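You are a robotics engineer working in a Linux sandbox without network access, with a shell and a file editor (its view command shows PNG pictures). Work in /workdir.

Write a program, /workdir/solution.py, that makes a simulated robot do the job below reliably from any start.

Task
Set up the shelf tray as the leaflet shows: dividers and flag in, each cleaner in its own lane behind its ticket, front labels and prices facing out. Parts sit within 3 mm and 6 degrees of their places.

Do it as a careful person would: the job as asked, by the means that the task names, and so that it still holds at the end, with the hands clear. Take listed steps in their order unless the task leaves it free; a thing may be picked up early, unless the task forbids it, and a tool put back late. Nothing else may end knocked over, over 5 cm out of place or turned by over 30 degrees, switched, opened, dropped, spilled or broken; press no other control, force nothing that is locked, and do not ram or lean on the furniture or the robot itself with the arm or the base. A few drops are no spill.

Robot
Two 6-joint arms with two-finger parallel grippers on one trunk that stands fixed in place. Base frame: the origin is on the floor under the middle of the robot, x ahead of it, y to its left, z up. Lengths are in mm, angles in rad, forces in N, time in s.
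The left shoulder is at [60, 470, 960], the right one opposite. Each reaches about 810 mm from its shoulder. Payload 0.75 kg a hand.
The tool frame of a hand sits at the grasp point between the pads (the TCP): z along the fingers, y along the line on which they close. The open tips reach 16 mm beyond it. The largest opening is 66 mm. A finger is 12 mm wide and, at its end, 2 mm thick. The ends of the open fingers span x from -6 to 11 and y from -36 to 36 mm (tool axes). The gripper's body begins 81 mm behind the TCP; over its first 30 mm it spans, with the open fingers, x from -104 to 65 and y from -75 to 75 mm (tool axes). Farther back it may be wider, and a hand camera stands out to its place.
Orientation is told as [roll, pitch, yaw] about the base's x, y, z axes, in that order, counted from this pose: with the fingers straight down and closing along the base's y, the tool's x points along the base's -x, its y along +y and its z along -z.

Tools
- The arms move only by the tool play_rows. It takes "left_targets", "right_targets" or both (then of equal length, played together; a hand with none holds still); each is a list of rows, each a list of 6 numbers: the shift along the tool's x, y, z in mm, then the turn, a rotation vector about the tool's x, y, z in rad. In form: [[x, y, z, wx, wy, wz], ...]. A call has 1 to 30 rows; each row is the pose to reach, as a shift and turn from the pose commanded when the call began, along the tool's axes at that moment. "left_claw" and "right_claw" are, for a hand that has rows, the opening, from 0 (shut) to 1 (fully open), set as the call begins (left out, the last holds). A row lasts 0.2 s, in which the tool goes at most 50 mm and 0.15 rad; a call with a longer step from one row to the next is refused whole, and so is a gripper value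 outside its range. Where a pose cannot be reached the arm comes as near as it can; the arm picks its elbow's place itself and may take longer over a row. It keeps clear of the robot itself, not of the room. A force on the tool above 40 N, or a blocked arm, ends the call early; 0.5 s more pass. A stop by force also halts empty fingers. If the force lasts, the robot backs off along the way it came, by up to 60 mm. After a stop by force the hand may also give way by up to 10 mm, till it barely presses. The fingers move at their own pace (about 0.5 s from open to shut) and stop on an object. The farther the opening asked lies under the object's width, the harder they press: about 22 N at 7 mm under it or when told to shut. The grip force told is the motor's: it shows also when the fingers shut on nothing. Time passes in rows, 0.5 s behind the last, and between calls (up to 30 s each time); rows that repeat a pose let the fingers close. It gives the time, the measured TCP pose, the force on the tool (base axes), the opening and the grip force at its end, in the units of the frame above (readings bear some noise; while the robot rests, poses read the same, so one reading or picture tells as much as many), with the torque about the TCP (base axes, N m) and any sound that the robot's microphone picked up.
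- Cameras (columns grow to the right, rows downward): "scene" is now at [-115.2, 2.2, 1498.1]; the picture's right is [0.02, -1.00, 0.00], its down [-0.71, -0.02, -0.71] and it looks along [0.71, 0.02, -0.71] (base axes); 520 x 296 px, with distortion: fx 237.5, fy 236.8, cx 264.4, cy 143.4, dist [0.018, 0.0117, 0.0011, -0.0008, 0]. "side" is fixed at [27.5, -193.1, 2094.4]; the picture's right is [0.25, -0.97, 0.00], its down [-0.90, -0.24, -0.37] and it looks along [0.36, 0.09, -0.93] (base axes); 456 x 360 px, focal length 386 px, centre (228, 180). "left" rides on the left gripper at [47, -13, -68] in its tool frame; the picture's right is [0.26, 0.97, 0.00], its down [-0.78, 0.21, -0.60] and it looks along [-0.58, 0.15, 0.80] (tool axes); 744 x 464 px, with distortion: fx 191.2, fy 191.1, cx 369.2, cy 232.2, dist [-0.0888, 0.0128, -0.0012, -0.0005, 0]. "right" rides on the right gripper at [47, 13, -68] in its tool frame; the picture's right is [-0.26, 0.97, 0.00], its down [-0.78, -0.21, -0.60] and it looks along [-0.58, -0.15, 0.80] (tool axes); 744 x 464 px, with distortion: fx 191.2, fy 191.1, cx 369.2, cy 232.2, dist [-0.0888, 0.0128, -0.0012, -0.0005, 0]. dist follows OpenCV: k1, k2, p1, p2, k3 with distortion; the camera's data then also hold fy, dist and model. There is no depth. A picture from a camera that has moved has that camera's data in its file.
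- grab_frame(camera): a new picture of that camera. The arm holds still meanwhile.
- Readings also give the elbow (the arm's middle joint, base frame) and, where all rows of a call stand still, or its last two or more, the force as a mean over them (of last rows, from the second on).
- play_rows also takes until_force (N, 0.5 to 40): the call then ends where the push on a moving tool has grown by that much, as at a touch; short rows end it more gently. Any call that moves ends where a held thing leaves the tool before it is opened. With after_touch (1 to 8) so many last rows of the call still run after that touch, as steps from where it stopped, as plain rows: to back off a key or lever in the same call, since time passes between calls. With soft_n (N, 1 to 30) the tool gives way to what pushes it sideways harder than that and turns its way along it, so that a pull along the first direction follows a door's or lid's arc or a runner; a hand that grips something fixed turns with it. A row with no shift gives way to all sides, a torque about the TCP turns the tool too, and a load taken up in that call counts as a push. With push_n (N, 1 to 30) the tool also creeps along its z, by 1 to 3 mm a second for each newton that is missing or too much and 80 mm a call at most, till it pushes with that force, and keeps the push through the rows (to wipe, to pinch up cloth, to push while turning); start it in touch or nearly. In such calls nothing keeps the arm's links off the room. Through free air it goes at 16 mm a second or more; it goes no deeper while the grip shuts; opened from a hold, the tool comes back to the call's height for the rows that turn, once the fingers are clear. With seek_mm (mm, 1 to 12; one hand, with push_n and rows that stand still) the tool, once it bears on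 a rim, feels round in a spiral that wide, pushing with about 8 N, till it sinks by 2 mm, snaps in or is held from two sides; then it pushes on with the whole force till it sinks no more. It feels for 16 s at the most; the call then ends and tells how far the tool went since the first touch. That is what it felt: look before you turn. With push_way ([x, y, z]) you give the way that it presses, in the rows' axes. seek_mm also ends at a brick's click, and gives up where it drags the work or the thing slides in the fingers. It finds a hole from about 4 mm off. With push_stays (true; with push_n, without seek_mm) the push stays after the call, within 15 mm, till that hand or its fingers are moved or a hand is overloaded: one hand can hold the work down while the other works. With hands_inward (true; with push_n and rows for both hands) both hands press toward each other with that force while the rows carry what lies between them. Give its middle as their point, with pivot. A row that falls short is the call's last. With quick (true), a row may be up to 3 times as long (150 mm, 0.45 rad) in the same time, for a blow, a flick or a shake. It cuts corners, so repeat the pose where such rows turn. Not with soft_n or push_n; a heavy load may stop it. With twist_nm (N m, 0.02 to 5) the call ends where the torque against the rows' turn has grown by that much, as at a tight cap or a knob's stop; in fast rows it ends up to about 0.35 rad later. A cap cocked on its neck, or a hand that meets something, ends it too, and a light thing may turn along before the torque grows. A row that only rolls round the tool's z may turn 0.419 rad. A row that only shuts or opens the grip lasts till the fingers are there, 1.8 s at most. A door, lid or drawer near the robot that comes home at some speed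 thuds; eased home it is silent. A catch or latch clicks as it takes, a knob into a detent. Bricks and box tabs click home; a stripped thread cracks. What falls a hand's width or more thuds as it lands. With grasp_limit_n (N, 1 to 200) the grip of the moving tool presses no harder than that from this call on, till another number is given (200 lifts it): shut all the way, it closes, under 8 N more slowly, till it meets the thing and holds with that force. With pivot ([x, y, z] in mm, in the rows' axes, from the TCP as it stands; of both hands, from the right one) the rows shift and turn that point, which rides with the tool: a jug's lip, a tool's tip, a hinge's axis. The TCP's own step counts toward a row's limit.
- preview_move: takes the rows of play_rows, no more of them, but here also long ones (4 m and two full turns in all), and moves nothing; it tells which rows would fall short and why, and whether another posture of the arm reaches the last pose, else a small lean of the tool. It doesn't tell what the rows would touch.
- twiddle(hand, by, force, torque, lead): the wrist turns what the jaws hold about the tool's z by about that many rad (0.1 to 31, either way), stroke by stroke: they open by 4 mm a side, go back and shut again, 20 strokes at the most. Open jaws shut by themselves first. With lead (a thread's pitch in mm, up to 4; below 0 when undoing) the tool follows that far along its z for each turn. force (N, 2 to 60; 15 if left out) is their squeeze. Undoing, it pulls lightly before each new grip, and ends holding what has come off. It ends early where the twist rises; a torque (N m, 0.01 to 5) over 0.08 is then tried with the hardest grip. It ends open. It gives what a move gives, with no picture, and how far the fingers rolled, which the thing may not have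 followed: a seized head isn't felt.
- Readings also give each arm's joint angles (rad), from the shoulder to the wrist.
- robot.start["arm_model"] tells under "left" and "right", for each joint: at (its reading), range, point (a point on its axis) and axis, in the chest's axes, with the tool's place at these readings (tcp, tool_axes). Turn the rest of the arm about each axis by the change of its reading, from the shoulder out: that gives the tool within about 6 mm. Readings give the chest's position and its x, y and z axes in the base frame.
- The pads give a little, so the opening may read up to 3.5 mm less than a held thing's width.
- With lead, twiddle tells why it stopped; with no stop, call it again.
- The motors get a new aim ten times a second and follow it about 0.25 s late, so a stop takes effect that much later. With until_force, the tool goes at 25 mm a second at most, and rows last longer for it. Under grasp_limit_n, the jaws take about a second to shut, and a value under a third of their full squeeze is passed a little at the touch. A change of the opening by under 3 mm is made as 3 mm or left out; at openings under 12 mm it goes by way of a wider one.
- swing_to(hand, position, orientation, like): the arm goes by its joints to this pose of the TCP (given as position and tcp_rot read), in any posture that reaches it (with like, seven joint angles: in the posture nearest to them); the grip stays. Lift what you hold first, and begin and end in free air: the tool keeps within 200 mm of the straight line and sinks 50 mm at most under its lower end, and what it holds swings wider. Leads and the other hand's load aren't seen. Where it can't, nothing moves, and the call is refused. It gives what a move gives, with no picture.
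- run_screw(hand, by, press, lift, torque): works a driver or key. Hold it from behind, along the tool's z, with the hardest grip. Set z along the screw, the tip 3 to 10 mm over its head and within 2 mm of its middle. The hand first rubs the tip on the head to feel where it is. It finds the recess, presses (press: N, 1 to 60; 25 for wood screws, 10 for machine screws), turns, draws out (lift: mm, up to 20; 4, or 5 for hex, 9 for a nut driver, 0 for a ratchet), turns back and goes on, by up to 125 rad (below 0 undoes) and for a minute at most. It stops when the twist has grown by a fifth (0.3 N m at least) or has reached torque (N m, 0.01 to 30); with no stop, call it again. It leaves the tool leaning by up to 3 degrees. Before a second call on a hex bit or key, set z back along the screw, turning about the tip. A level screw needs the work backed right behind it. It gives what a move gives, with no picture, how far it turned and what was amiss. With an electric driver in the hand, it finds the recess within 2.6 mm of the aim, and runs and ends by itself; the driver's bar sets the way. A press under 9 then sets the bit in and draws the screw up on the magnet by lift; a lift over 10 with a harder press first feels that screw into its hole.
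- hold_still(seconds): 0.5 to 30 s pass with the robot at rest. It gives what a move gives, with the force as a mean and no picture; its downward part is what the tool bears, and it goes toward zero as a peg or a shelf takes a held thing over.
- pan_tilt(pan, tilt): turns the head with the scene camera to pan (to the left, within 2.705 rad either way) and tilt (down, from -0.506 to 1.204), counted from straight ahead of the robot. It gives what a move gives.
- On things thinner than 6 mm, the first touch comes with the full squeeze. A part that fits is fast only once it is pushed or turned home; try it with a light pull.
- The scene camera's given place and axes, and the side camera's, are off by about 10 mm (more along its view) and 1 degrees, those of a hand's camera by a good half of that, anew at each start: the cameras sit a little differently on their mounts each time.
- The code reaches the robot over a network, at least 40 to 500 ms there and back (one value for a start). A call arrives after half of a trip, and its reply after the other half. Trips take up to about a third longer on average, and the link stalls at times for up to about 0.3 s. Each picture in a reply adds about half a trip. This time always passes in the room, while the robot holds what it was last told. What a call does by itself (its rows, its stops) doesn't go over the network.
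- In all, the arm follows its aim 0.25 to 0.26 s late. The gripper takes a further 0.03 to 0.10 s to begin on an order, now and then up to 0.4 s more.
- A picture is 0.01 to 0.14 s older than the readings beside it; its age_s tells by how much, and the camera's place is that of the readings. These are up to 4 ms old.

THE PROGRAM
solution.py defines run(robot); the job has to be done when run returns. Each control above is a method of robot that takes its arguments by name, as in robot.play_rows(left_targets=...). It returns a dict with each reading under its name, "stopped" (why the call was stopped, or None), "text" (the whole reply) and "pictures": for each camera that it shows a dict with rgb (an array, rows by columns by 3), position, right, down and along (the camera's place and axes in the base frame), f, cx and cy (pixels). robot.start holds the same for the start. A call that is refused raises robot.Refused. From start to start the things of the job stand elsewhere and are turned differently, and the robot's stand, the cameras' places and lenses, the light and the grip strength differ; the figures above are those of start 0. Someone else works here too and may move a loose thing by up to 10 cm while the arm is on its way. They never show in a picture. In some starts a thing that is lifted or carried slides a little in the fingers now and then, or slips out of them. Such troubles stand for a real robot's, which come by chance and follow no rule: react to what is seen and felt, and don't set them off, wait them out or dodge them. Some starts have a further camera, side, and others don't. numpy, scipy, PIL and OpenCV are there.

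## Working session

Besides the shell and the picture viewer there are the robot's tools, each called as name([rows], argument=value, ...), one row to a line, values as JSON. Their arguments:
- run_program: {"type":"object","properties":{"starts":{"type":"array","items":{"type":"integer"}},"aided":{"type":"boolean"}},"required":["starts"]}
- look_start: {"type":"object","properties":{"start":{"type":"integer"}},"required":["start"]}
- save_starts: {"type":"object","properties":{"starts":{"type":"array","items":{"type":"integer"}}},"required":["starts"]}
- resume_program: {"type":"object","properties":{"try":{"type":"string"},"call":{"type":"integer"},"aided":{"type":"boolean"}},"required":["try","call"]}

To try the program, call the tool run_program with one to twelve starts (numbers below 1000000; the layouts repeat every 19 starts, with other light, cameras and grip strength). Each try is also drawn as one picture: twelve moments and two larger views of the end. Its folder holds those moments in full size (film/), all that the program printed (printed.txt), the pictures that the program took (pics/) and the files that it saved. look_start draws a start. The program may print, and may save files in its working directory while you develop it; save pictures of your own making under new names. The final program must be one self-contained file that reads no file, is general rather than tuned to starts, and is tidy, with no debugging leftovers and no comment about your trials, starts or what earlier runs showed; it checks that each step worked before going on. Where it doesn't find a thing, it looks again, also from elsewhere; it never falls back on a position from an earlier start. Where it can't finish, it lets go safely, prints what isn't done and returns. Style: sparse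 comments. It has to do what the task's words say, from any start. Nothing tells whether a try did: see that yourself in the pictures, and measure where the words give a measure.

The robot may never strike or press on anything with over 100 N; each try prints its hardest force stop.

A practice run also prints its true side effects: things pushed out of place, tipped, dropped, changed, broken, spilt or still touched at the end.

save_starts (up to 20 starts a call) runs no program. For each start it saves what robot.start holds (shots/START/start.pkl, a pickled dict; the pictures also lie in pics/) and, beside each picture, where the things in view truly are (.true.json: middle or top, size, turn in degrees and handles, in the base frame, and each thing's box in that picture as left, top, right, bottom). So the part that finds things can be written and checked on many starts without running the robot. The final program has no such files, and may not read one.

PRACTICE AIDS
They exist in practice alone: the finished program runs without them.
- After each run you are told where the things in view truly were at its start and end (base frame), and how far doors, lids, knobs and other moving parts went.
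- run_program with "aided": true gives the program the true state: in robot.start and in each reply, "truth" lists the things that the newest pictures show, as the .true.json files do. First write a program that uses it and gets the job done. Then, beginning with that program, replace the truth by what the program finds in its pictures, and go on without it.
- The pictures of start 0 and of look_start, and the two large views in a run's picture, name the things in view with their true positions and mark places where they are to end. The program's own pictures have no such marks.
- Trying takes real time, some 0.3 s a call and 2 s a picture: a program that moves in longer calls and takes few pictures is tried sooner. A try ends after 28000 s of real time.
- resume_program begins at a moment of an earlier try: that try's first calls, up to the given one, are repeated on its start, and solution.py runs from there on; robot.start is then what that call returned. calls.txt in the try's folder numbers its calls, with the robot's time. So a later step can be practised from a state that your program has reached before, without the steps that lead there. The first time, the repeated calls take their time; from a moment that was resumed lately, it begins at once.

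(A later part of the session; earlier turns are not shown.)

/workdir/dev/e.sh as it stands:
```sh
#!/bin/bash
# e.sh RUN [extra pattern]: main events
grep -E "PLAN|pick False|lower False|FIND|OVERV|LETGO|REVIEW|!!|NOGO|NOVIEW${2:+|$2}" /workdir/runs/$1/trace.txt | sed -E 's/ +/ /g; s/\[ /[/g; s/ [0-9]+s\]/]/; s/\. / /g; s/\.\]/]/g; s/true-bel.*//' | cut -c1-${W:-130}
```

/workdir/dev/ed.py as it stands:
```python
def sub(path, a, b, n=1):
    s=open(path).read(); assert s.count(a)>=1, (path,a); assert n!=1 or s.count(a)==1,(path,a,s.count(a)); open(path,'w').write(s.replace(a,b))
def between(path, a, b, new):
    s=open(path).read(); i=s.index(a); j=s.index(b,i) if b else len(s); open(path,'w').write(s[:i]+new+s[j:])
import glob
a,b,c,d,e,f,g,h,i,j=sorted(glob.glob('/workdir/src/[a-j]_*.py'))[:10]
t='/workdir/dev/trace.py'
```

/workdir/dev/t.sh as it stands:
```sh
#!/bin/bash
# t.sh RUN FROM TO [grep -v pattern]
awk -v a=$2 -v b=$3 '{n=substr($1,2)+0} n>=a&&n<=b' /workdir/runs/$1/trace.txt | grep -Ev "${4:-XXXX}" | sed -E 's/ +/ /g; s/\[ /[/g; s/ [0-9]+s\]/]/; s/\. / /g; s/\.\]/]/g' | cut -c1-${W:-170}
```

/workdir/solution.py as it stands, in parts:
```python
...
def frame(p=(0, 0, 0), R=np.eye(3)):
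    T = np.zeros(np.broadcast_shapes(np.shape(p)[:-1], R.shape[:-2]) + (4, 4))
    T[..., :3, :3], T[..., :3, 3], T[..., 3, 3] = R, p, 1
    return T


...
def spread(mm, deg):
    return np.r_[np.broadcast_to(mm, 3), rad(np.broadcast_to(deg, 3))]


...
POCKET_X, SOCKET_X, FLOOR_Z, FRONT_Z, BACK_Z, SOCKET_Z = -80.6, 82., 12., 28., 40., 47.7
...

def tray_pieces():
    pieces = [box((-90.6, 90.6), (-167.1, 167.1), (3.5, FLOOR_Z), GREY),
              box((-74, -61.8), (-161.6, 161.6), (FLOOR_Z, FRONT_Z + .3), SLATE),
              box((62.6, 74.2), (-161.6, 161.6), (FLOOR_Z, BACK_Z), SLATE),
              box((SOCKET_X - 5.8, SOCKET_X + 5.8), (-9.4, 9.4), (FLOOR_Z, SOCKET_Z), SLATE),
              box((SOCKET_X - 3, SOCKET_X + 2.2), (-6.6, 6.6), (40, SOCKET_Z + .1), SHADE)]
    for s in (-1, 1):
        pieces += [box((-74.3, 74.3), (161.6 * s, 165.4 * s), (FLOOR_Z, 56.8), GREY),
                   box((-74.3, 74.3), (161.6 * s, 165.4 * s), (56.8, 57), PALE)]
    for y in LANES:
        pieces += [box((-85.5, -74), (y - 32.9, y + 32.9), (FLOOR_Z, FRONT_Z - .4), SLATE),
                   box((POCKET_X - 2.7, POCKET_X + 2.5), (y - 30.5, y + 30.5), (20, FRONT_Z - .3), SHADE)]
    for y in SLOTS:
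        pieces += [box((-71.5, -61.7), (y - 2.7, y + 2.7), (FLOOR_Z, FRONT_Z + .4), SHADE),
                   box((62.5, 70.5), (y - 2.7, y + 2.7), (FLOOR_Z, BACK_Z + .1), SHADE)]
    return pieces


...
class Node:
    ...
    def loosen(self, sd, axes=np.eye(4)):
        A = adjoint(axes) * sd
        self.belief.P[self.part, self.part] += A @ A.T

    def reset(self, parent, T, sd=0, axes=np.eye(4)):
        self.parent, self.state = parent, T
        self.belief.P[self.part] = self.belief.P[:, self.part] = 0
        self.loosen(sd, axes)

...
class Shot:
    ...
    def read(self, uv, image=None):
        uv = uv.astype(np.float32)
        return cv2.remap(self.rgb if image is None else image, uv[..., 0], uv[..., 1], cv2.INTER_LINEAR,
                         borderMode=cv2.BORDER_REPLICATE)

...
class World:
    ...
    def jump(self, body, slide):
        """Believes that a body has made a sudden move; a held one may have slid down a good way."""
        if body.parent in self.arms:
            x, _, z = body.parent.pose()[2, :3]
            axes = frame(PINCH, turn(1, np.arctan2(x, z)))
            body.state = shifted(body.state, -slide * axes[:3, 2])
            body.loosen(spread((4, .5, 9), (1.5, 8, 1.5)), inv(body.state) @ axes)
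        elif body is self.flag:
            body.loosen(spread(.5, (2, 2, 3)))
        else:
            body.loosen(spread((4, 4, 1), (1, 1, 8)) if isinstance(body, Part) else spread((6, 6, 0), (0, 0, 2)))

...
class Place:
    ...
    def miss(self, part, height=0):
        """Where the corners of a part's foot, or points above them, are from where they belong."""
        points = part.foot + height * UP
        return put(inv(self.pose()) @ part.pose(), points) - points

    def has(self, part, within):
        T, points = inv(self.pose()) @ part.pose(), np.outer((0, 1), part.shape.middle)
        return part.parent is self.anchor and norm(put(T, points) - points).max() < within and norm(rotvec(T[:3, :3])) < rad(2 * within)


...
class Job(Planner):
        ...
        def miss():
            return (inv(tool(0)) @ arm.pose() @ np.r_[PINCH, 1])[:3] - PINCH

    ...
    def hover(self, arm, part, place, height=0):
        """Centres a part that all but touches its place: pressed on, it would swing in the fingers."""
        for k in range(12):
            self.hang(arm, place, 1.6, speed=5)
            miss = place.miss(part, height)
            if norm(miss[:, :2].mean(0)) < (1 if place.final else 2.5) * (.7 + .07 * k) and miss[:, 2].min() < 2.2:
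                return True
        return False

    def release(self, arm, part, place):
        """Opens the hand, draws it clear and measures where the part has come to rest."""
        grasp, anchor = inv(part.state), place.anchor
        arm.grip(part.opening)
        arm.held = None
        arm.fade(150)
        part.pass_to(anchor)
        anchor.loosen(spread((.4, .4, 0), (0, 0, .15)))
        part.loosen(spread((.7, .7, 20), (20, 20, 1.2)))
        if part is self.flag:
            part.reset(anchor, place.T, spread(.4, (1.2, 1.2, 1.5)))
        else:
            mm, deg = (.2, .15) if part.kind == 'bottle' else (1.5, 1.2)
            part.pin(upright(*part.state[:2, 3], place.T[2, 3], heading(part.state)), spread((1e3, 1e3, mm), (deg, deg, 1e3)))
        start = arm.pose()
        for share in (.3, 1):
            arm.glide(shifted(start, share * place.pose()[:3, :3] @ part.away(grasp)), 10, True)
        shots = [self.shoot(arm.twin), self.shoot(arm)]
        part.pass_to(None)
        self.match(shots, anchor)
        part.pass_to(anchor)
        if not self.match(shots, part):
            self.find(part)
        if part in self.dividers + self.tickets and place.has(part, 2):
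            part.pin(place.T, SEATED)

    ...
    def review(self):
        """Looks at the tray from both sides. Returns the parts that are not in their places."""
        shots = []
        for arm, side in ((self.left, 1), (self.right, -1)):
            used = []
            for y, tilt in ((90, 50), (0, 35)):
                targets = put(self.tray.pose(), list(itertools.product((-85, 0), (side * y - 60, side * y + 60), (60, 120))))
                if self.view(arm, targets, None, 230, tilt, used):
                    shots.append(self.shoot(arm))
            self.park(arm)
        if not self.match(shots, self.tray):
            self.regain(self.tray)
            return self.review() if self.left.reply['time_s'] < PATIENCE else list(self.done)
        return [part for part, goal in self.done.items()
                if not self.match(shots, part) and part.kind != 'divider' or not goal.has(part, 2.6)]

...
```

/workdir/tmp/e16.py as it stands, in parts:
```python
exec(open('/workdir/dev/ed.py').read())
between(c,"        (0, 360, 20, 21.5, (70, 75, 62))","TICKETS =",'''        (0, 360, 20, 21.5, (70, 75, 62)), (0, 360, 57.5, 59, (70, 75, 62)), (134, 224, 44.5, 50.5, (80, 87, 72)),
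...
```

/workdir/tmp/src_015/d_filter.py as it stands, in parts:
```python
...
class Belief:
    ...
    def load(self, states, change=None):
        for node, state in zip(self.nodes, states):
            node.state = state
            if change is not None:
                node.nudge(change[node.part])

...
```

```bash
cd /workdir && W=170 dev/t.sh 016_start122 327 366 | cut -c1-170 | grep -v "fit " | head -50; python3 - <<'EOF'
import pickle
f=open('/workdir/runs/016_start122/log.pkl','rb'); n=0
while n<364:
    k,v=pickle.load(f)
    if k!='log': continue
    n+=1
    if n>330:
        fl=[t for t in v[2].get('truth') or [] if 'flag' in t['name']]
        if fl and (n in(331,332,333,334,335,336,337) or n>352): print(n,v[0],v[2].get('time_s'),fl[0]['centre'],fl[0]['foot_top_z'],fl[0]['tilt'],fl[0].get('size'))
EOF
```

```text
[327 p117] glide l [470.7 105.8 1018.3] miss [0.7 -0.1 2.2] [-0.2 -0.1 0 ] F [0.2 -0.5 4 ] T
[327 p117] foot [1 0.4 0.3]
[329 p119] inspect True vs place [0.3 0.3 0.1 0.2 0.1 0.2] sd [0.6 0.5 0.5 0.2 0.2 0.4] gap 12.7 true-bel [-3.8 -2 -0.2 -0.6] | tray true-bel [-3.7 -1.3 0.2 -0.4]
[330 p119] glide l [470.8 105.8 1021.9] miss [-0.5 -0.5 -1.5] [0.2 0.1 0.2] F [5.2 -8.3 -0.1] 
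[330 p119] foot [-0.6 -0.4 0.1]
[330 p119] lower True
[331 p119] grip left 40 -> 39.7
[332 p119] glide l [449.4 104.9 1023.6] miss [-1.2 -0.9 0.6] [-0.2 -0.1 0.2] F [4.3 -6.5 -0.8] T
[333 p119] glide l [400.4 103.7 1030.4] miss [-0.8 -1.3 1 ] [0.3 0.1 0.2] F [4.5 -7.4 -1.2] T
[335 p121] RELEASED flag [-0.1 0.1 0.1 0.1 0.1 0.1] true-bel [-4.5 -1.9 -0.3 -0.5] | tray true-bel [-3.8 -1.2 0.2 -0.4]
[336 p121] go left [225 520 1210] az10 t25u ok [-0.8 0.3 -1.8 0.1 -0.3 0.4] bow 1
[337 p121] go right [225 -520 1210] az-10 t25u ok [0.8 -0.8 0.3 0 0 0 ] bow 1
[337 p121] SHIFT ('tray', 30, -40, -5)
[337 p121] PLAN toilet cleaner right [391 -415 1026] az71 t35u > [419 -64 1033] az-3 t35u stand tray [-12 -129] true-bel [-7.9 0.4 0.1 0.2] | tray true-bel [-34.7 38.1 0.
[338 p121] go left [415 105 1167] az-90 t35u ok [-2.1 -1.6 -0.2 0.2 0.1 0.1] bow 1
[339 p121] go right [390 -415 1074] az71 t35u ok [-1.1 0.5 0.2 -0.1 -0.5 -0.1] bow 1
[341 p122] glide r [390.5 -415.2 1061.8] miss [0.1 0.1 0.5] [0 -0.2 0.1] F [1.2 -0.9 2.5] 
[342 p122] glide r [390.6 -415.2 1040.2] miss [0.3 1.2 0.9] [-0.1 -0.2 -0.1] F [0.7 -0.6 3.1] 
[343 p122] glide r [390.6 -415.2 1029.6] miss [0.2 -0.5 -0.4] [0 -0.1 0 ] F [2.1 -0.1 2.4] 
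[345 p123] glide r [390.6 -415.2 1025.8] miss [-0.1 0.3 -1.2] [-0.1 0.2 0.2] F [0 0.1 0.7] 
[346 p123] grip right 0 -> 23.2
[347 p123] glide r [390.6 -414.7 1032.4] miss [-1.7 -0.2 -0 ] [0.1 0.2 -0.1] F [0.6 -0.7 -6.2] T
[348 p123] glide r [390.6 -414.7 1072.4] miss [-0 -0.7 0.1] [0.3 0 -0.2] F [0.5 0.4 -5.9] T
[350 p125] inspect True vs place [-88.2 -495.9 41.3 0.1 -0.4 -15.4] sd [0.6 1.2 0.5 0.6 0.3 0.6] gap 23.2 true-bel [-7.4 -0.3 -0.2 -0 ] | tray true-bel [-34.8 38 0.1 4.6]
[350 p125] pick True gap 23.2
[352 p125] go right [419 -64 1110] az-3 t35u ok [-1.2 -1.3 -1.2 -0.3 -0.1 0.1] bow 1
[354 p127] inspect False vs place [2 4.8 78.7 1.5 -0.3 0.2] sd [1 1 0.8 0.4 0.3 0.6] gap 23.2 true-bel [-3.8 -0.9 -0.3 -0.6] | tray true-bel [-34.8 38 0.1 4.6]
[354 p127] CHOOSE tray [-31 -129] False
[355 p127] go right [399 -63 1111] az-2 t33u ok [0.5 -0.8 -0.8 -0.1 -0 -0.1] bow 1
[356 p127] go left [396 69 1019] az-90 t65u ok [0.7 0.1 1.6 -0.2 0.1 -0.1] bow 1
[358 p129] inspect False vs place [1.6 -0.8 78.3 -0.2 0 0.1] sd [0.9 1 0.7 0.3 0.3 0.5] gap 23.2 true-bel [-4.6 0.6 0.2 -0.5] | tray true-bel [-34.8 38 0.1 4.6]
[360 p129] go left [225 520 1210] az10 t25u ok [0.1 1.4 -0 -0.1 -0.3 0 ] bow 1
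[360 p129] OVERVIEW ['tray']
[362 p130] hunt tray True [392.3 105.3 876 ] 1 lean 0 true-bel [-2.3 -2.3 -0 -0.3]
[362 p130] CHOOSE tray [-12 -129] False
[363 p130] go right [395 -17 1112] az33 t33u ok [-1.9 -1.5 -2.6 -0.1 -0.3 0.1] bow 1
[364 p130] go left [283 171 1116] az-60 t50u ok [0.2 -1.5 -0.9 0 -0.1 0.1] bow 1
[366 p132] inspect True vs place [0.2 -0.6 81.6 -0 0.2 -0.2] sd [0.5 0.6 0.4 0.3 0.2 0.4] gap 23.2 true-bel [-4.7 0.4 0.5 -0.2] | tray true-bel [-3 -1.5 0.1 -0.3]
331 play_rows 745.8 [470.0, 104.0, 1006.0] [888.0, 1123.0] 1 [88.0, 6.0, 235.0]
332 play_rows 747.9 [471.0, 104.0, 1006.0] [888.0, 1123.0] 0 [88.0, 6.0, 235.0]
333 play_rows 750.3 [471.0, 104.0, 1006.0] [888.0, 1123.0] 0 [88.0, 6.0, 235.0]
334 grab_frame None [471.0, 104.0, 1006.0] [888.0, 1123.0] 0 [88.0, 6.0, 235.0]
335 grab_frame None [471.0, 104.0, 1006.0] [888.0, 1123.0] 0 [88.0, 6.0, 235.0]
336 play_rows 758.9 [471.0, 104.0, 1006.0] [888.0, 1123.0] 0 [88.0, 6.0, 235.0]
337 play_rows 765.1 [471.0, 104.0, 1006.0] [888.0, 1123.0] 0 [88.0, 6.0, 235.0]
353 grab_frame None [471.0, 104.0, 1006.0] [888.0, 1123.0] 0 [88.0, 6.0, 235.0]
354 grab_frame None [471.0, 104.0, 1006.0] [888.0, 1123.0] 0 [88.0, 6.0, 235.0]
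355 play_rows 816.2 [471.0, 104.0, 1006.0] [888.0, 1123.0] 0 [88.0, 6.0, 235.0]
356 play_rows 820.4 [471.0, 104.0, 1005.0] [888.0, 1123.0] 0 [88.0, 6.0, 235.0]
357 grab_frame None [471.0, 104.0, 1005.0] [888.0, 1123.0] 0 [88.0, 6.0, 235.0]
358 grab_frame None [471.0, 104.0, 1005.0] [888.0, 1123.0] 0 [88.0, 6.0, 235.0]
359 play_rows 827.6 [469.0, 104.0, 1006.0] [888.0, 1123.0] 1 [88.0, 6.0, 235.0]
360 play_rows 832.2 [469.0, 104.0, 1006.0] [888.0, 1123.0] 1 [88.0, 6.0, 235.0]
361 pan_tilt 833.6 [469.0, 104.0, 1006.0] [888.0, 1123.0] 1 [88.0, 6.0, 235.0]
362 grab_frame None [469.0, 104.0, 1006.0] [888.0, 1123.0] 1 [88.0, 6.0, 235.0]
363 play_rows 842.5 [469.0, 104.0, 1006.0] [888.0, 1123.0] 1 [88.0, 6.0, 235.0]
364 play_rows 847.6 [469.0, 104.0, 1006.0] [888.0, 1123.0] 1 [88.0, 6.0, 235.0]
```

```bash
cd /workdir && for r in 121 125 128 129 130; do echo == $r; dev/e.sh 016_start$r SLIPPED | grep -v PLAN | grep -v REVIEW | head -14; done; python3 tmp/rel2.py 016_start121 | tail -5
```

```text
== 121
[4 p0] OVERVIEW ['tray', 'holder', 'carton']
[96 p34] pick False gap 27.7
[96 p34] FIND divider
[100 p35] OVERVIEW ['holder']
[210 p75] NOVIEW
[246 p88] pick False gap 22.1
[246 p88] FIND purple ticket
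[250 p89] OVERVIEW ['holder']
[553 p193] !! {'stopped': 'stopped in row 5 (right hand): the held thing left the tool; the commanded pose is now the measured one
[554 p193] SLIPPED toilet cleaner [340.7 -283.4 920.2]
[556 p193] FIND toilet cleaner
[688 p234] FIND bleach
== 125
[4 p0] OVERVIEW ['tray', 'holder', 'carton']
[653 p219] lower False
[745 p245] FIND bleach
== 128
[4 p0] OVERVIEW ['tray', 'holder', 'carton']
[531 p180] pick False gap 52.2
[531 p180] FIND toilet cleaner
[692 p231] FIND bleach
== 129
[4 p0] OVERVIEW ['tray', 'holder', 'carton']
[781 p259] FIND bleach
== 130
[4 p0] OVERVIEW ['tray', 'holder', 'carton']
[534 p185] !! {'stopped': 'stopped in row 6 (right hand): the held thing left the tool; the commanded pose is now the measured one
[535 p185] SLIPPED floor cleaner [360.7 -326.8 926.5]
[537 p185] FIND floor cleaner
[794 p270] FIND bleach
bathB 1 true [1.32 0.19] [0. 0.] t-foot [ 1.02 -0.01] [0. 0.] t-bel [ 1.32 -0.11] [0. 0.] rms 1.34
bathF 1 true [-0.71 -0.45] [0. 0.] t-foot [ 0.09 -0.85] [0. 0.] t-bel [ 0.69 -0.95] [0. 0.] rms 0.84
flooB 2 true [-1.1  -0.95] [0. 0.] t-foot [-0.8 -0.9] [0.2  0.85] t-bel [-0.95 -0.95] [0.65 0.4 ] rms 1.46
bleaB 1 true [ 0.33 -0.38] [0. 0.] t-foot [ 0.23 -0.78] [0. 0.] t-bel [ 0.23 -0.48] [0. 0.] rms 0.5
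bleaF 1 true [ 0.76 -0.16] [0. 0.] t-foot [-0.04 -0.06] [0. 0.] t-bel [ 0.56 -0.06] [0. 0.] rms 0.77
```

```bash
cd /workdir && W=150 dev/t.sh 016_start125 628 668 | cut -c1-150 | grep -v "glide" | head -44; W=150 dev/t.sh 016_start128 522 540 | cut -c1-150 | head -24
```

```text
[631 p215] fit carton L213=0.59 R214=0.88 [-0.2 0.1 0 -0.1 0.1 0.1] 
[631 p215] fit bathroom cleaner L213=None R214=0.73 [0.2 -0.1 0 -0.1 0 -0 ] lead 45
[631 p215] inspect True vs place [-0.3 -2.4 49 -0.7 0.1 1.5] sd [1.1 0.7 0.6 0.3 0.4 0.6] gap 25.2 true-bel [-5.3 1.8 0.4 -0.6] | tray true-bel [-3.8 
[631 p215] pick True gap 25.2
[633 p215] go right [365 40 1137] az28 t48u ok [-1.4 -1.4 0.2 0.3 0.2 0.2] bow 1
[634 p215] go left [188 49 1015] az0 t65u ok [0.4 -0.4 1.1 0.2 -0.1 0.2] bow 1
[636 p217] fit tray L215=0.76 R216=0.8 [-0.5 0.1 0.2 0.1 0 -0.1] 
[636 p217] fit bathroom cleaner L215=0.81 R216=0.8 [-0 -0 0 -0 0 -0] lead 45
[636 p217] inspect True vs place [1.1 -1.4 79.2 -0.2 0.2 -0.4] sd [0.8 0.4 0.3 0.2 0.3 0.4] gap 25.2 true-bel [-3.4 0 -0.2 -0.3] | tray true-bel [-3.7
[641 p219] fit tray L217=0.78 R218=0.71 [0 0.3 0.2 0.1 -0.1 -0.1] 
[641 p219] fit bathroom cleaner L217=0.88 R218=0.62 [0.1 0.1 -0 0 -0 0.1] lead 45
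[641 p219] inspect True vs place [0.6 -0.5 5.3 -0.2 -0.1 -0.1] sd [0.9 0.4 0.3 0.2 0.4 0.4] gap 25.2 true-bel [-3.4 -0 -0.4 -0.6] | tray true-bel [-3.
[642 p219] foot [1.3 0.2 7.2]
[643 p219] foot [2.5 1.3 7 ]
[644 p219] foot [2.7 1.2 7 ]
[645 p219] foot [2.8 1.4 7 ]
[646 p219] foot [4.6 2.3 7 ]
[647 p219] foot [4 1.8 7.3]
[648 p219] foot [3.7 1.6 7.2]
[649 p219] foot [2.6 1 7 ]
[650 p219] foot [3.4 1.8 7 ]
[651 p219] foot [3 1.4 6.9]
[652 p219] foot [2.9 1.4 6.9]
[653 p219] foot [2.7 1 6.9]
[653 p219] lower False
[654 p219] CHOOSE tray [-33.7 43.2] True
[655 p219] go right [365 40 1137] az28 t48u ok [4.5 2 2.4 -0 0.7 -0.1] bow 1
[656 p219] go left [134 112 1224] az-15 t35u ok [0.5 -0.9 0.3 -0.2 0.2 -0.1] bow 1
[658 p221] fit tray L219=0.7 R220=0.8 [-0.2 -0.1 -0.1 -0 0 0 ] 
[658 p221] fit bathroom cleaner L219=0.32 R220=0.25 JUMP L219=0.76 R220=0.68 [-0.5 0.6 -7.7 -0 0.6 -2 ] lead 45
[658 p221] inspect True vs place [-3.7 0.6 66.6 -0.3 1.2 -2 ] sd [0.7 0.6 0.4 0.2 0.3 0.7] gap 25.2 true-bel [-5.1 -0.3 0.3 -1.7] | tray true-bel [-3.
[667 p223] fit tray L221=0.69 R222=0.74 [-0.4 0.2 -0 0.1 0 -0.1] 
[667 p223] fit bathroom cleaner L221=0.58 R222=0.68 [0.1 -0 0 0 -0.1 -0.2] lead 45
[667 p223] inspect True vs place [-1.4 0.4 7.6 0.2 0.2 -0.3] sd [0.8 0.6 0.4 0.2 0.3 0.6] gap 25.2 true-bel [-4.8 -0.3 0.3 -2.4] | tray true-bel [-3.6
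[668 p223] foot [-0.6 0.7 -0.5]
[522 p177] fit tray L175=0.79 R176=0.82 [-0 -0.3 0.3 -0.1 0 -0 ] 
[522 p177] fit bleach L175=0.8 R176=0.76 [0.1 -0.1 0.1 -0 -0.1 -0 ] lead 26
[522 p177] inspect True vs place [-0.1 0.8 11.2 0.2 -0.3 0.1] sd [0.5 0.4 0.4 0.2 0.2 1.3] gap 21.1 true-bel [6.4 5.9 -0.3 -0.9] | tray true-bel [3.7 
[523 p177] glide r [471.6 -137.7 1044.4] miss [-0 0.8 -2.4] [-0 0.1 0.1] F [2.5 2.2 4.7] 
[523 p177] foot [-0.3 0.6 -0.8]
[523 p177] lower True
[524 p177] grip right 52 -> 52.2
[525 p177] glide r [470.9 -136.6 1056.9] miss [0.5 -0.3 0.5] [0.1 0.2 0.3] F [-7.2 -7.7 -4.8] T
[526 p177] glide r [470.8 -136.5 1090.5] miss [-0.6 1.2 -1.7] [0 0.3 0.2] F [-7.8 -6.2 -6.1] T
[528 p179] fit tray L177=0.81 R178=0.8 [-0.3 0.2 0.3 0 0 -0.1] 
[528 p179] fit bleach L177=0.77 R178=0.77 [0.1 -0.6 0 -0 0 0.1] lead 26
[528 p179] RELEASED bleach [-0.9 0.5 -0 0 0 0.1] true-bel [6.7 6.1 -0.1 -0.9] | tray true-bel [3.7 5.2 0 1.2]
[528 p179] PLAN toilet cleaner right [514 -278 1026] az-54 t20u > [453 -272 1026] az92 t20u stand carton [-35 110] true-bel [4 7.4 -0.3 19.8] | tray t
[529 p179] go left [293 -181 1023] az-30 t65u ok [-0.6 0.5 -0.8 -0.1 -0 -0.3] bow 1
[530 p179] go right [514 -278 1074] az-54 t20u ok [-1.5 -0.3 -0.2 0.1 -0.1 0.4] bow 1
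[531 p180] fit carton R179=0.57 [-1 0.9 0.5 -0.1 0 -0.4] 
[531 p180] fit toilet cleaner R179=0.33 JUMP R179=0.62 [3.6 0.5 -0 0.2 0.6 19.4] lead 5
[531 p180] pick False gap 52.2
[531 p180] FIND toilet cleaner
[532 p180] go right [441 -257 1062] az-15 t35u ok [-0.5 0.1 0.7 0 -0.1 0.2] bow 1
[533 p181] fit carton R180=0.76 [0.6 0.3 0.3 0 -0.2 -0 ] 
[533 p181] fit toilet cleaner R180=0.72 [0.1 -0.4 0 -0.2 -0.1 -0.2] lead 45
[533 p181] PLAN toilet cleaner right [514 -277 1026] az-49 t21u > [453 -271 1026] az77 t20u stand carton [-35 110] true-bel [8.1 5.6 -0.3 0.6] | tray 
[534 p181] go right [514 -277 1074] az-49 t21u ok [1.4 0.1 0.4 -0 0.1 0.1] bow 1
```

```bash
cd /workdir && cat > tmp/e17.py <<'EOF'
exec(open('/workdir/dev/ed.py').read())
sub(h,"body.loosen(spread(.5, (2, 2, 3)))","body.loosen(spread(.4, (2, 2, 3)), IN_SOCKET)")
sub(j,"part.reset(anchor, place.T, spread(.4, (1.2, 1.2, 1.5)))","part.reset(anchor, place.T, spread(.3, (1.2, 1.2, 1.5)), IN_SOCKET)")
sub(c,"\n\n\ndef tray_pieces","\nIN_SOCKET = frame((0, 0, (SOCKET_Z - FLOOR_Z) / 2))\n\n\ndef tray_pieces")
sub(j,'''miss[:, 2].min() < 2.2:
                return True
''','''miss[:, 2].min() < 2.2:
                return True
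            if k and miss[:, 2].min() > 5:
                break
''')
sub(j,"or not goal.has(part, 2.6)]","or not goal.has(part, 3 if part is self.flag else 2.6)]")
EOF
python3 tmp/e17.py && ./build.sh final && awk 'length>120' solution.py | wc -l && awk 'length>130' solution.py | wc -l && awk '{ if (length>m) m=length } END {print m}' solution.py; python3 - <<'EOF'
import ast,re
s=open('/workdir/solution.py').read(); t=ast.parse(s)
names={n.name for n in ast.walk(t) if isinstance(n,(ast.FunctionDef,ast.ClassDef))}|{x.id for n in t.body if isinstance(n,ast.Assign) for g in n.targets for x in ast.walk(g) if isinstance(x,ast.Name)}
print([n for n in names if len(re.findall(r'\b'+n+r'\b',s))<2])
print([n for n in names if len(re.findall(r'\b'+n+r'[\(\.\[,) ]',s))<2])
EOF
cat src/b_solid.py; grep -n "lean" solution.py; python3 -m pyflakes solution.py 2>&1 | head; which black yapf autopep8
```

```text
1901 solution.py
54
11
142
[]
['Outline', 'World', 'BALLS', 'Room', 'wrap', 'Belief']


# ---------------------------------------------------------------- solids

class Shape:
    """Union of convex pieces, each given as (corner points, colour)."""

    def __init__(self, pieces):
        self.hulls = [np.asarray(p, float) for p, _ in pieces]
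        self.corners = np.vstack(self.hulls)
        self.colours = np.array([c for _, c in pieces], float)
        self.low, self.high = self.corners.min(0), self.corners.max(0)
        self.middle, self.radius = (self.low + self.high) / 2, norm(self.high - self.low) / 2
        self.pieces, ends, faces, owner, first = [], [], [], [], 0
        for n, (points, _) in enumerate(pieces):
            hull = ConvexHull(points)
            E = hull.equations
            i, k = np.nonzero(hull.neighbors > np.arange(len(E))[:, None])
            j = hull.neighbors[i, k]
            bent = (E[i, :3] * E[j, :3]).sum(1) < 1 - 1e-7
            i, j, k = i[bent], j[bent], k[bent]
            ends.append(first + np.c_[hull.simplices[i, (k + 1) % 3], hull.simplices[i, (k + 2) % 3]])
            faces.append(np.stack([E[i], E[j]], 1))
            owner.append(np.full(len(i), n))
            self.pieces.append((np.unique(E.round(5), axis=0), hull.min_bound, hull.max_bound))
            first += len(points)
        self.ends, self.faces, self.owner = np.vstack(ends), np.vstack(faces), np.concatenate(owner)

    def outline(self, eye):
        """Edges on the outline of a piece as seen from eye, with their outward directions."""
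        front = self.faces[..., :3] @ eye + self.faces[..., 3] > 0
        k = np.flatnonzero(front[:, 0] != front[:, 1])
        A, B = self.corners[self.ends[k, 0]], self.corners[self.ends[k, 1]]
        out = unit(np.cross(A - eye, B - A))
        return k, A, B, out * np.sign((out * self.faces[k, :, :3].sum(1)).sum(1))[:, None]

    def cast(self, eye, rays):
        """Distance to the first hit of each ray, and the piece that it hits."""
        depth, hit = np.full(len(rays), np.inf), np.full(len(rays), -1)
        slope = 1 / np.where(np.abs(rays) < 1e-9, 1e-9, rays)

        def through(low, high, i):
            a, b = (low - eye) * slope[i], (high - eye) * slope[i]
            return i[np.maximum(a, b).min(1) > np.maximum(np.minimum(a, b).max(1), 0)]

        near = through(self.low, self.high, np.arange(len(rays)))
        for n, (planes, low, high) in enumerate(self.pieces if len(near) else ()):
            i = through(low, high, near)
            if len(i):
                along = rays[i] @ planes[:, :3].T
                t = -(planes[:, :3] @ eye + planes[:, 3]) / np.where(along == 0, 1e-12, along)
                enter = np.where(along < 0, t, 0).max(1)
                ok = (enter < np.where(along >= 0, t, np.inf).min(1)) & (enter < depth[i])
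                depth[i[ok]], hit[i[ok]] = enter[ok], n
        return depth, hit

    def distance(self, P, most):
        """Lower bound on the distance of each point, capped at most."""
        d = np.full(len(P), float(most))
        near = np.flatnonzero(((P > self.low - most) & (P < self.high + most)).all(1))
        Q = P[near]
        for planes, low, high in self.pieces if len(near) else ():
            boxed = norm(np.maximum(np.maximum(low - Q, Q - high), 0))
            i = np.flatnonzero(boxed < most)
            inside = (Q[i] @ planes[:, :3].T + planes[:, 3]).max(1)
            d[near[i]] = np.minimum(d[near[i]], np.where(boxed[i] > 0, np.maximum(inside, boxed[i]), inside))
        return d

    def skin(self, pitch):
        """Points spread over the surface."""
        found = []
        for V in self.hulls:
            for a, b, c in V[ConvexHull(V).simplices]:
                m = int(max(norm(a - b), norm(b - c), norm(c - a)) / pitch * 2) + 1
                s, t = np.triu_indices(m + 1)
                found.append(a + np.outer(s, b - a) / m + np.outer(m - t, c - a) / m)
        P = np.vstack(found)
        P = P[np.argsort(-norm(P - self.middle))]
        return P[np.unique(np.floor(P / pitch), axis=0, return_index=True)[1]]


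def box(x, y, z, colour):
    return np.array(list(itertools.product(x, y, z)), float), colour


def ring(z, depth, width, y, power, n=32):
    a = np.arange(n) * 2 * np.pi / n
    c, s = np.cos(a), np.sin(a)
    r = (np.abs(c) ** power + np.abs(s) ** power) ** (-1 / power)
    return np.c_[depth * r * c, y + width * r * s, np.full(n, z)]


def loft(rows, colour):
    rings = [ring(*row) for row in rows]
    return [(np.vstack(pair), colour) for pair in zip(rings, rings[1:])]


def surface(rows, angle, z):
    """Points of a loft at some bearings and heights."""
    depth, width, y, power = (np.interp(z, [row[0] for row in rows], [row[k] for row in rows]) for k in (1, 2, 3, 4))
    c, s = np.cos(angle), np.sin(angle)
    r = (np.abs(c) ** power + np.abs(s) ** power) ** (-1 / power)
    return np.stack(np.broadcast_arrays(depth * r * c, y + width * r * s, z), -1)


def sticker(rows, side, y, z, colour):
    """A label on the front (side -1) or the back (side 1) of a loft."""
    Y, Z = (a.ravel() for a in np.meshgrid(np.linspace(*y, 7), z))
    depth, width, mid, power = (np.interp(Z, [row[0] for row in rows], [row[k] for row in rows]) for k in (1, 2, 3, 4))
    X = max(row[1] for row in rows if row[0] > z[0] - 12) * (1 - np.abs((Y - mid) / width) ** power) ** (1 / power)
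    return np.c_[side * (X + .3), Y, Z], colour
1:"""Sets up the shelf tray: dividers, tickets, flag, then the back and the front row of cleaners.
92:def lean(T):
324:    'toilet cleaner': dict(
330:    'bathroom cleaner': dict(
335:    'floor cleaner': dict(
347:    'toilet cleaner': (60, (12, 92), (11, 40, 46), [
350:    'bathroom cleaner': (33, (34, 116), (130, 137, 66), [
353:    'floor cleaner': (50, (26, 122), (148, 138, 160), [
474:        return {'holder': .4, 'carton': .4, 'toilet cleaner': .4, 'flag': .35, 'teal ticket': .3}.get(self.name, .5)
1098:        bend = 1. if self.name == 'floor cleaner' else .8 if self.kind == 'bottle' else .6
1271:                for half in ((0, np.pi) if body.name == 'floor cleaner' else (0,))]
1284:        return [part.pose()] + [self.lowered(part, above @ frame(aside * np.eye(3)[1 - long], turn(long, lean)) @ frame(-part.shape.middle))
1285:                                for aside in range(-48, 49, 16) for lean in rad(np.arange(-90, 91, 22.5))]
1552:        raise Stuck('not all cleaners are to be seen')
python3.13: No module named pyflakeswhich: no black in (/usr/local/sbin:/usr/local/bin:/usr/sbin:/usr/bin:/sbin:/bin)
which: no yapf in (/usr/local/sbin:/usr/local/bin:/usr/sbin:/usr/bin:/sbin:/bin)
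which: no autopep8 in (/usr/local/sbin:/usr/local/bin:/usr/sbin:/usr/bin:/sbin:/bin)
```

```bash
cd /workdir && awk 'length>120 {print substr(FILENAME,5,1) FNR ":" $0}' src/*.py
```

```text
a133:                     bow * np.arccos(np.clip(M[..., 2, 2], -1, 1)), np.arctan2(bow * M[..., 2, 1], -bow * M[..., 2, 0])], -1)
c72:        rows=[(0, 13.3, 27.4, 0, 3.3), (5, 18.1, 31.1, 0, 3.2), (40, 18.2, 32.8, -.1, 3.7), (86.3, 16.3, 32.8, 1.2, 3.5),
c76:        more=[spout([(139.4, 16.5, 9.8, 0), (147.1, 11.5, 6.9, 35)]), spout([(147.1, 11.5, 4.4, 35), (156, 5.3, 3.4, 35)])]),
c79:              (120.1, 16.5, 26.5, 0, 3.4), (140.7, 16.5, 27.1, 0, 2.9), (148.1, 15.2, 21.5, 0, 2.4), (153.5, 11.6, 11.6, 0, 2)],
c88:        rows=[(z, r, r, 0, 2) for z, r in ((0, 18.9), (3, 23.4), (9, 25.7), (69.9, 26.1), (74, 25.3), (80.4, 22.3), (84.2, 21.1),
c90:        cap=(137.9, 151.9, 11, 10.5, 0), labels=[], colours=[(125, 168, 145), (38, 38, 42), None], places=(30.7, -29.8, 0),
d86:        self.belief.absorb(adjoint(inv(axes)) @ self.against(self.parent), H, H @ unstep(inv(self.state @ axes) @ T @ axes))
e56:        uv = np.stack([x * d + 2 * p1 * x * y + p2 * (r + 2 * x * x), y * d + p1 * (r + 2 * y * y) + 2 * p2 * x * y], -1)
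e101:            parts.append((put(T, A[i] + t * (B - A)[i]), out[i] @ T[:3, :3].T, body.shape.colours[body.shape.owner[k[i]]],
e136:        seen, wanted = np.pad(tone(profile), ((0, 0), (3, 3), (0, 0)), 'edge'), tone(self.colour)[:, None].astype(np.float32)
f38:                votes[level] = sum(free * (np.exp(-unlike(seen, wanted[0]) ** 2 / 2) - np.exp(-unlike(seen, wanted[1]) ** 2 / 2))
f39:                                   for seen, free in layers[level]).astype(np.float32) * (weight / len(points) / len(shots))
f87:    pictures = np.array([detail(tone(shot.read(shot.pixel(P + dz * T[:3, 2]).reshape(A.shape + (2,))))) for dz in range(-4, 5)])
g41:        super().__init__(belief, None, np.zeros(18), np.r_[rad([1.3, 1.1, 1.1, 2.5, 1.6, 3]), spread((2, 2, 2.5), .3), WANDER])
g105:        return np.min([(norm(centres[..., None, :] - there) - radii[:, None] - size).min((-1, -2)) for there, size in others], 0)
g108:        return [Body(None, 'finger', shape, parent, T @ frame((0, s * self.gap / 2, 0))) for s, shape in FINGERS.items()]
g132:                                 for k, m in masses.items() if k > j) for j, (T, axis) in enumerate(zip(frames, AXES))]) / 1000
g164:        fine = np.cumprod((slack(Q) > -.08) & (np.abs(np.diff(np.vstack([self.q, Q]), axis=0)).max(1) < .3)).astype(bool)
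g180:        flat = np.array([np.minimum(cv2.distanceTransform((height < level - .3).astype(np.uint8), cv2.DIST_L2, 3), 15) ** 2
g210:    """Joint angles and speeds along a cheap way to a tool pose, with a leg up, aside and up at either end; else None."""
g229:            (0, 0, 0), (25, 0, 0), (60, 0, 0), (110, 0, 0), (180, 0, 0), (0, 70, 0), (0, 140, 0), (25, 70, 0), (60, 70, 0),
h14:        cost = np.array([((t - liked) / 25) ** 2 + r / 180 * (.4 if kind == 'bottle' else 2) + norm(np.subtract(p, points[0])) / 25
h24:        self.balls = np.c_[self.shape.middle + np.outer(np.linspace(-.4, .4, 5) * size[long], np.eye(3)[long]), np.full(5, radius)]
h40:    return Part(belief, 'divider', 'divider', divider_pieces(), [(0, 0, 48), (-25, 0, 48)], (0, 180), (0, 15, 25, 35, 45, 55),
h89:        return [body] + [part for part in self.dividers + self.tickets + [self.flag] + self.bottles if part.parent is body]
h116:            shot.hands += each.fingers(lens, inv(each.camera.state)) if each is arm else each.fingers(None, each.pose()) + [
h179:            body.reset(shot.camera, inv(shot.camera.pose()) @ T, spread((mm, mm, 20), (3, 3, deg)), frame(body.shape.middle))
h200:        others = [other.pose()[:2, 3] for other in (self.bottles if small else self.anchors) if other in self.known and other is not body]
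h201:        return [T @ upright(0, 0, 0, half) for _, T in found if all(norm(T[:2, 3] - p) > (35 if small else 100) for p in others)
h215:        return [part.pose()] + [self.lowered(part, above @ frame(aside * np.eye(3)[1 - long], turn(long, lean)) @ frame(-part.shape.middle))
h229:                if score > best and (not parent or (distance(put(body.pose(), body.skin), neighbours, 3) < 2).mean() < .2):
i5:HOME = {'left': frame((225, 520, 1210), attitude(rad(10), rad(25))), 'right': frame((225, -520, 1210), attitude(rad(-10), rad(25)))}
i25:        return part.parent is self.anchor and norm(put(T, points) - points).max() < within and norm(rotvec(T[:3, :3])) < rad(2 * within)
i38:        Q = [arm.angles(shifted(T, d), bows) for d in (0, rises, part.away(grasps) @ np.swapaxes(poses[:, :3, :3], 1, 2))]
i44:            gap = room.clearance(arm, np.array([there[ok], away[ok]][:2 if part.kind == 'flag' else 1]), finger_skin(part.opening)).min(0)
i45:            row[ok] = np.where(gap > 3, (np.maximum(.35 - spare[ok], 0) / .17) ** 2 + (np.maximum(20 - gap, 0) / 7) ** 2, np.inf)
i52:            spots = {'divider': [(0, y) for y in SLOTS], 'ticket': [(POCKET_X, y) for y in LANES], 'flag': []}[part.kind]
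i112:        clear = self.room(hidden).gaps(targets[:, None] + rays[:, :, None] * np.arange(10, 130, 4.)[:, None]).min(-1) > 0
j29:            T = self.viewpoint(arm, targets, hidden, [*others, arm.twin.balls(arm.twin.q)], distance, tilt, used, liking)
j41:        missing, sides = list(anchors), {self.tray: (50, -330, 450), self.holder: (450, 50, -330), self.carton: (-330, 50, 450)}
j49:                self.hunt(shots, body, None, self.spots(shots, body, np.array([430, y, TABLE_Z]), (210, 300))) for y in sides[body])]
j65:        clarity = {(shot, body): (self.sight(shot, body) or 0) / body.need for shot in shots for body in (self.tray, other)}
j80:            shots = self.tour(self.left, self.holder, [(holder, (30, 60, 5), 250, 30, swerve - 15), (tray, (50, 90, 5), 260, 35, swerve - 40),
j91:                (carton, (40, 110, 5), 270, tilt, azimuth + swerve) for tilt, azimuth in ((15, 45), (12, 0), (15, -45), (45, 5))])
j102:                    self.hunt(shots, part, self.carton, self.spots(shots, part, put(self.carton.pose(), (0, 0, 4)), (110, 200)))
j109:        self.barred = [barrier(self.holder.pose(), (44, 300), (-300, 220), 320), barrier(self.carton.pose(), (94, 300), (-330, -30), 300),
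j110:                       barrier(self.tray.pose(), (100, 215), (-400, 400), 40), barrier(self.tray.pose(), (215, 500), (-900, 900), 500)]
j127:            costs.append(np.mean(np.minimum(unlike(np.array(tones)[:, None], tone(np.float32(list(TICKETS.values())))), 4), 0))
j179:            return -(part.kind in ('bottle', 'flag')) * (edge_on + (own[0] * np.cos(azimuth) + own[1] * np.sin(azimuth)) ** 2)
j222:        pads, twist = frame(put(grasp, PINCH), np.c_[np.cross(grasp[:3, 1], UP), grasp[:3, 1], UP]), part.kind == 'bottle'
j239:            short = self.rise(part, anchor) + self.floor[anchor] - put(inv(anchor.pose()) @ part.pose(), part.foot)[:, 2].min()
j314:            part.pin(upright(*part.state[:2, 3], place.T[2, 3], heading(part.state)), spread((1e3, 1e3, mm), (deg, deg, 1e3)))
j405:                targets = put(self.tray.pose(), list(itertools.product((-85, 0), (side * y - 60, side * y + 60), (60, 120))))
j413:                if not self.match(shots, part) and part.kind != 'divider' or not goal.has(part, 3 if part is self.flag else 2.6)]
```

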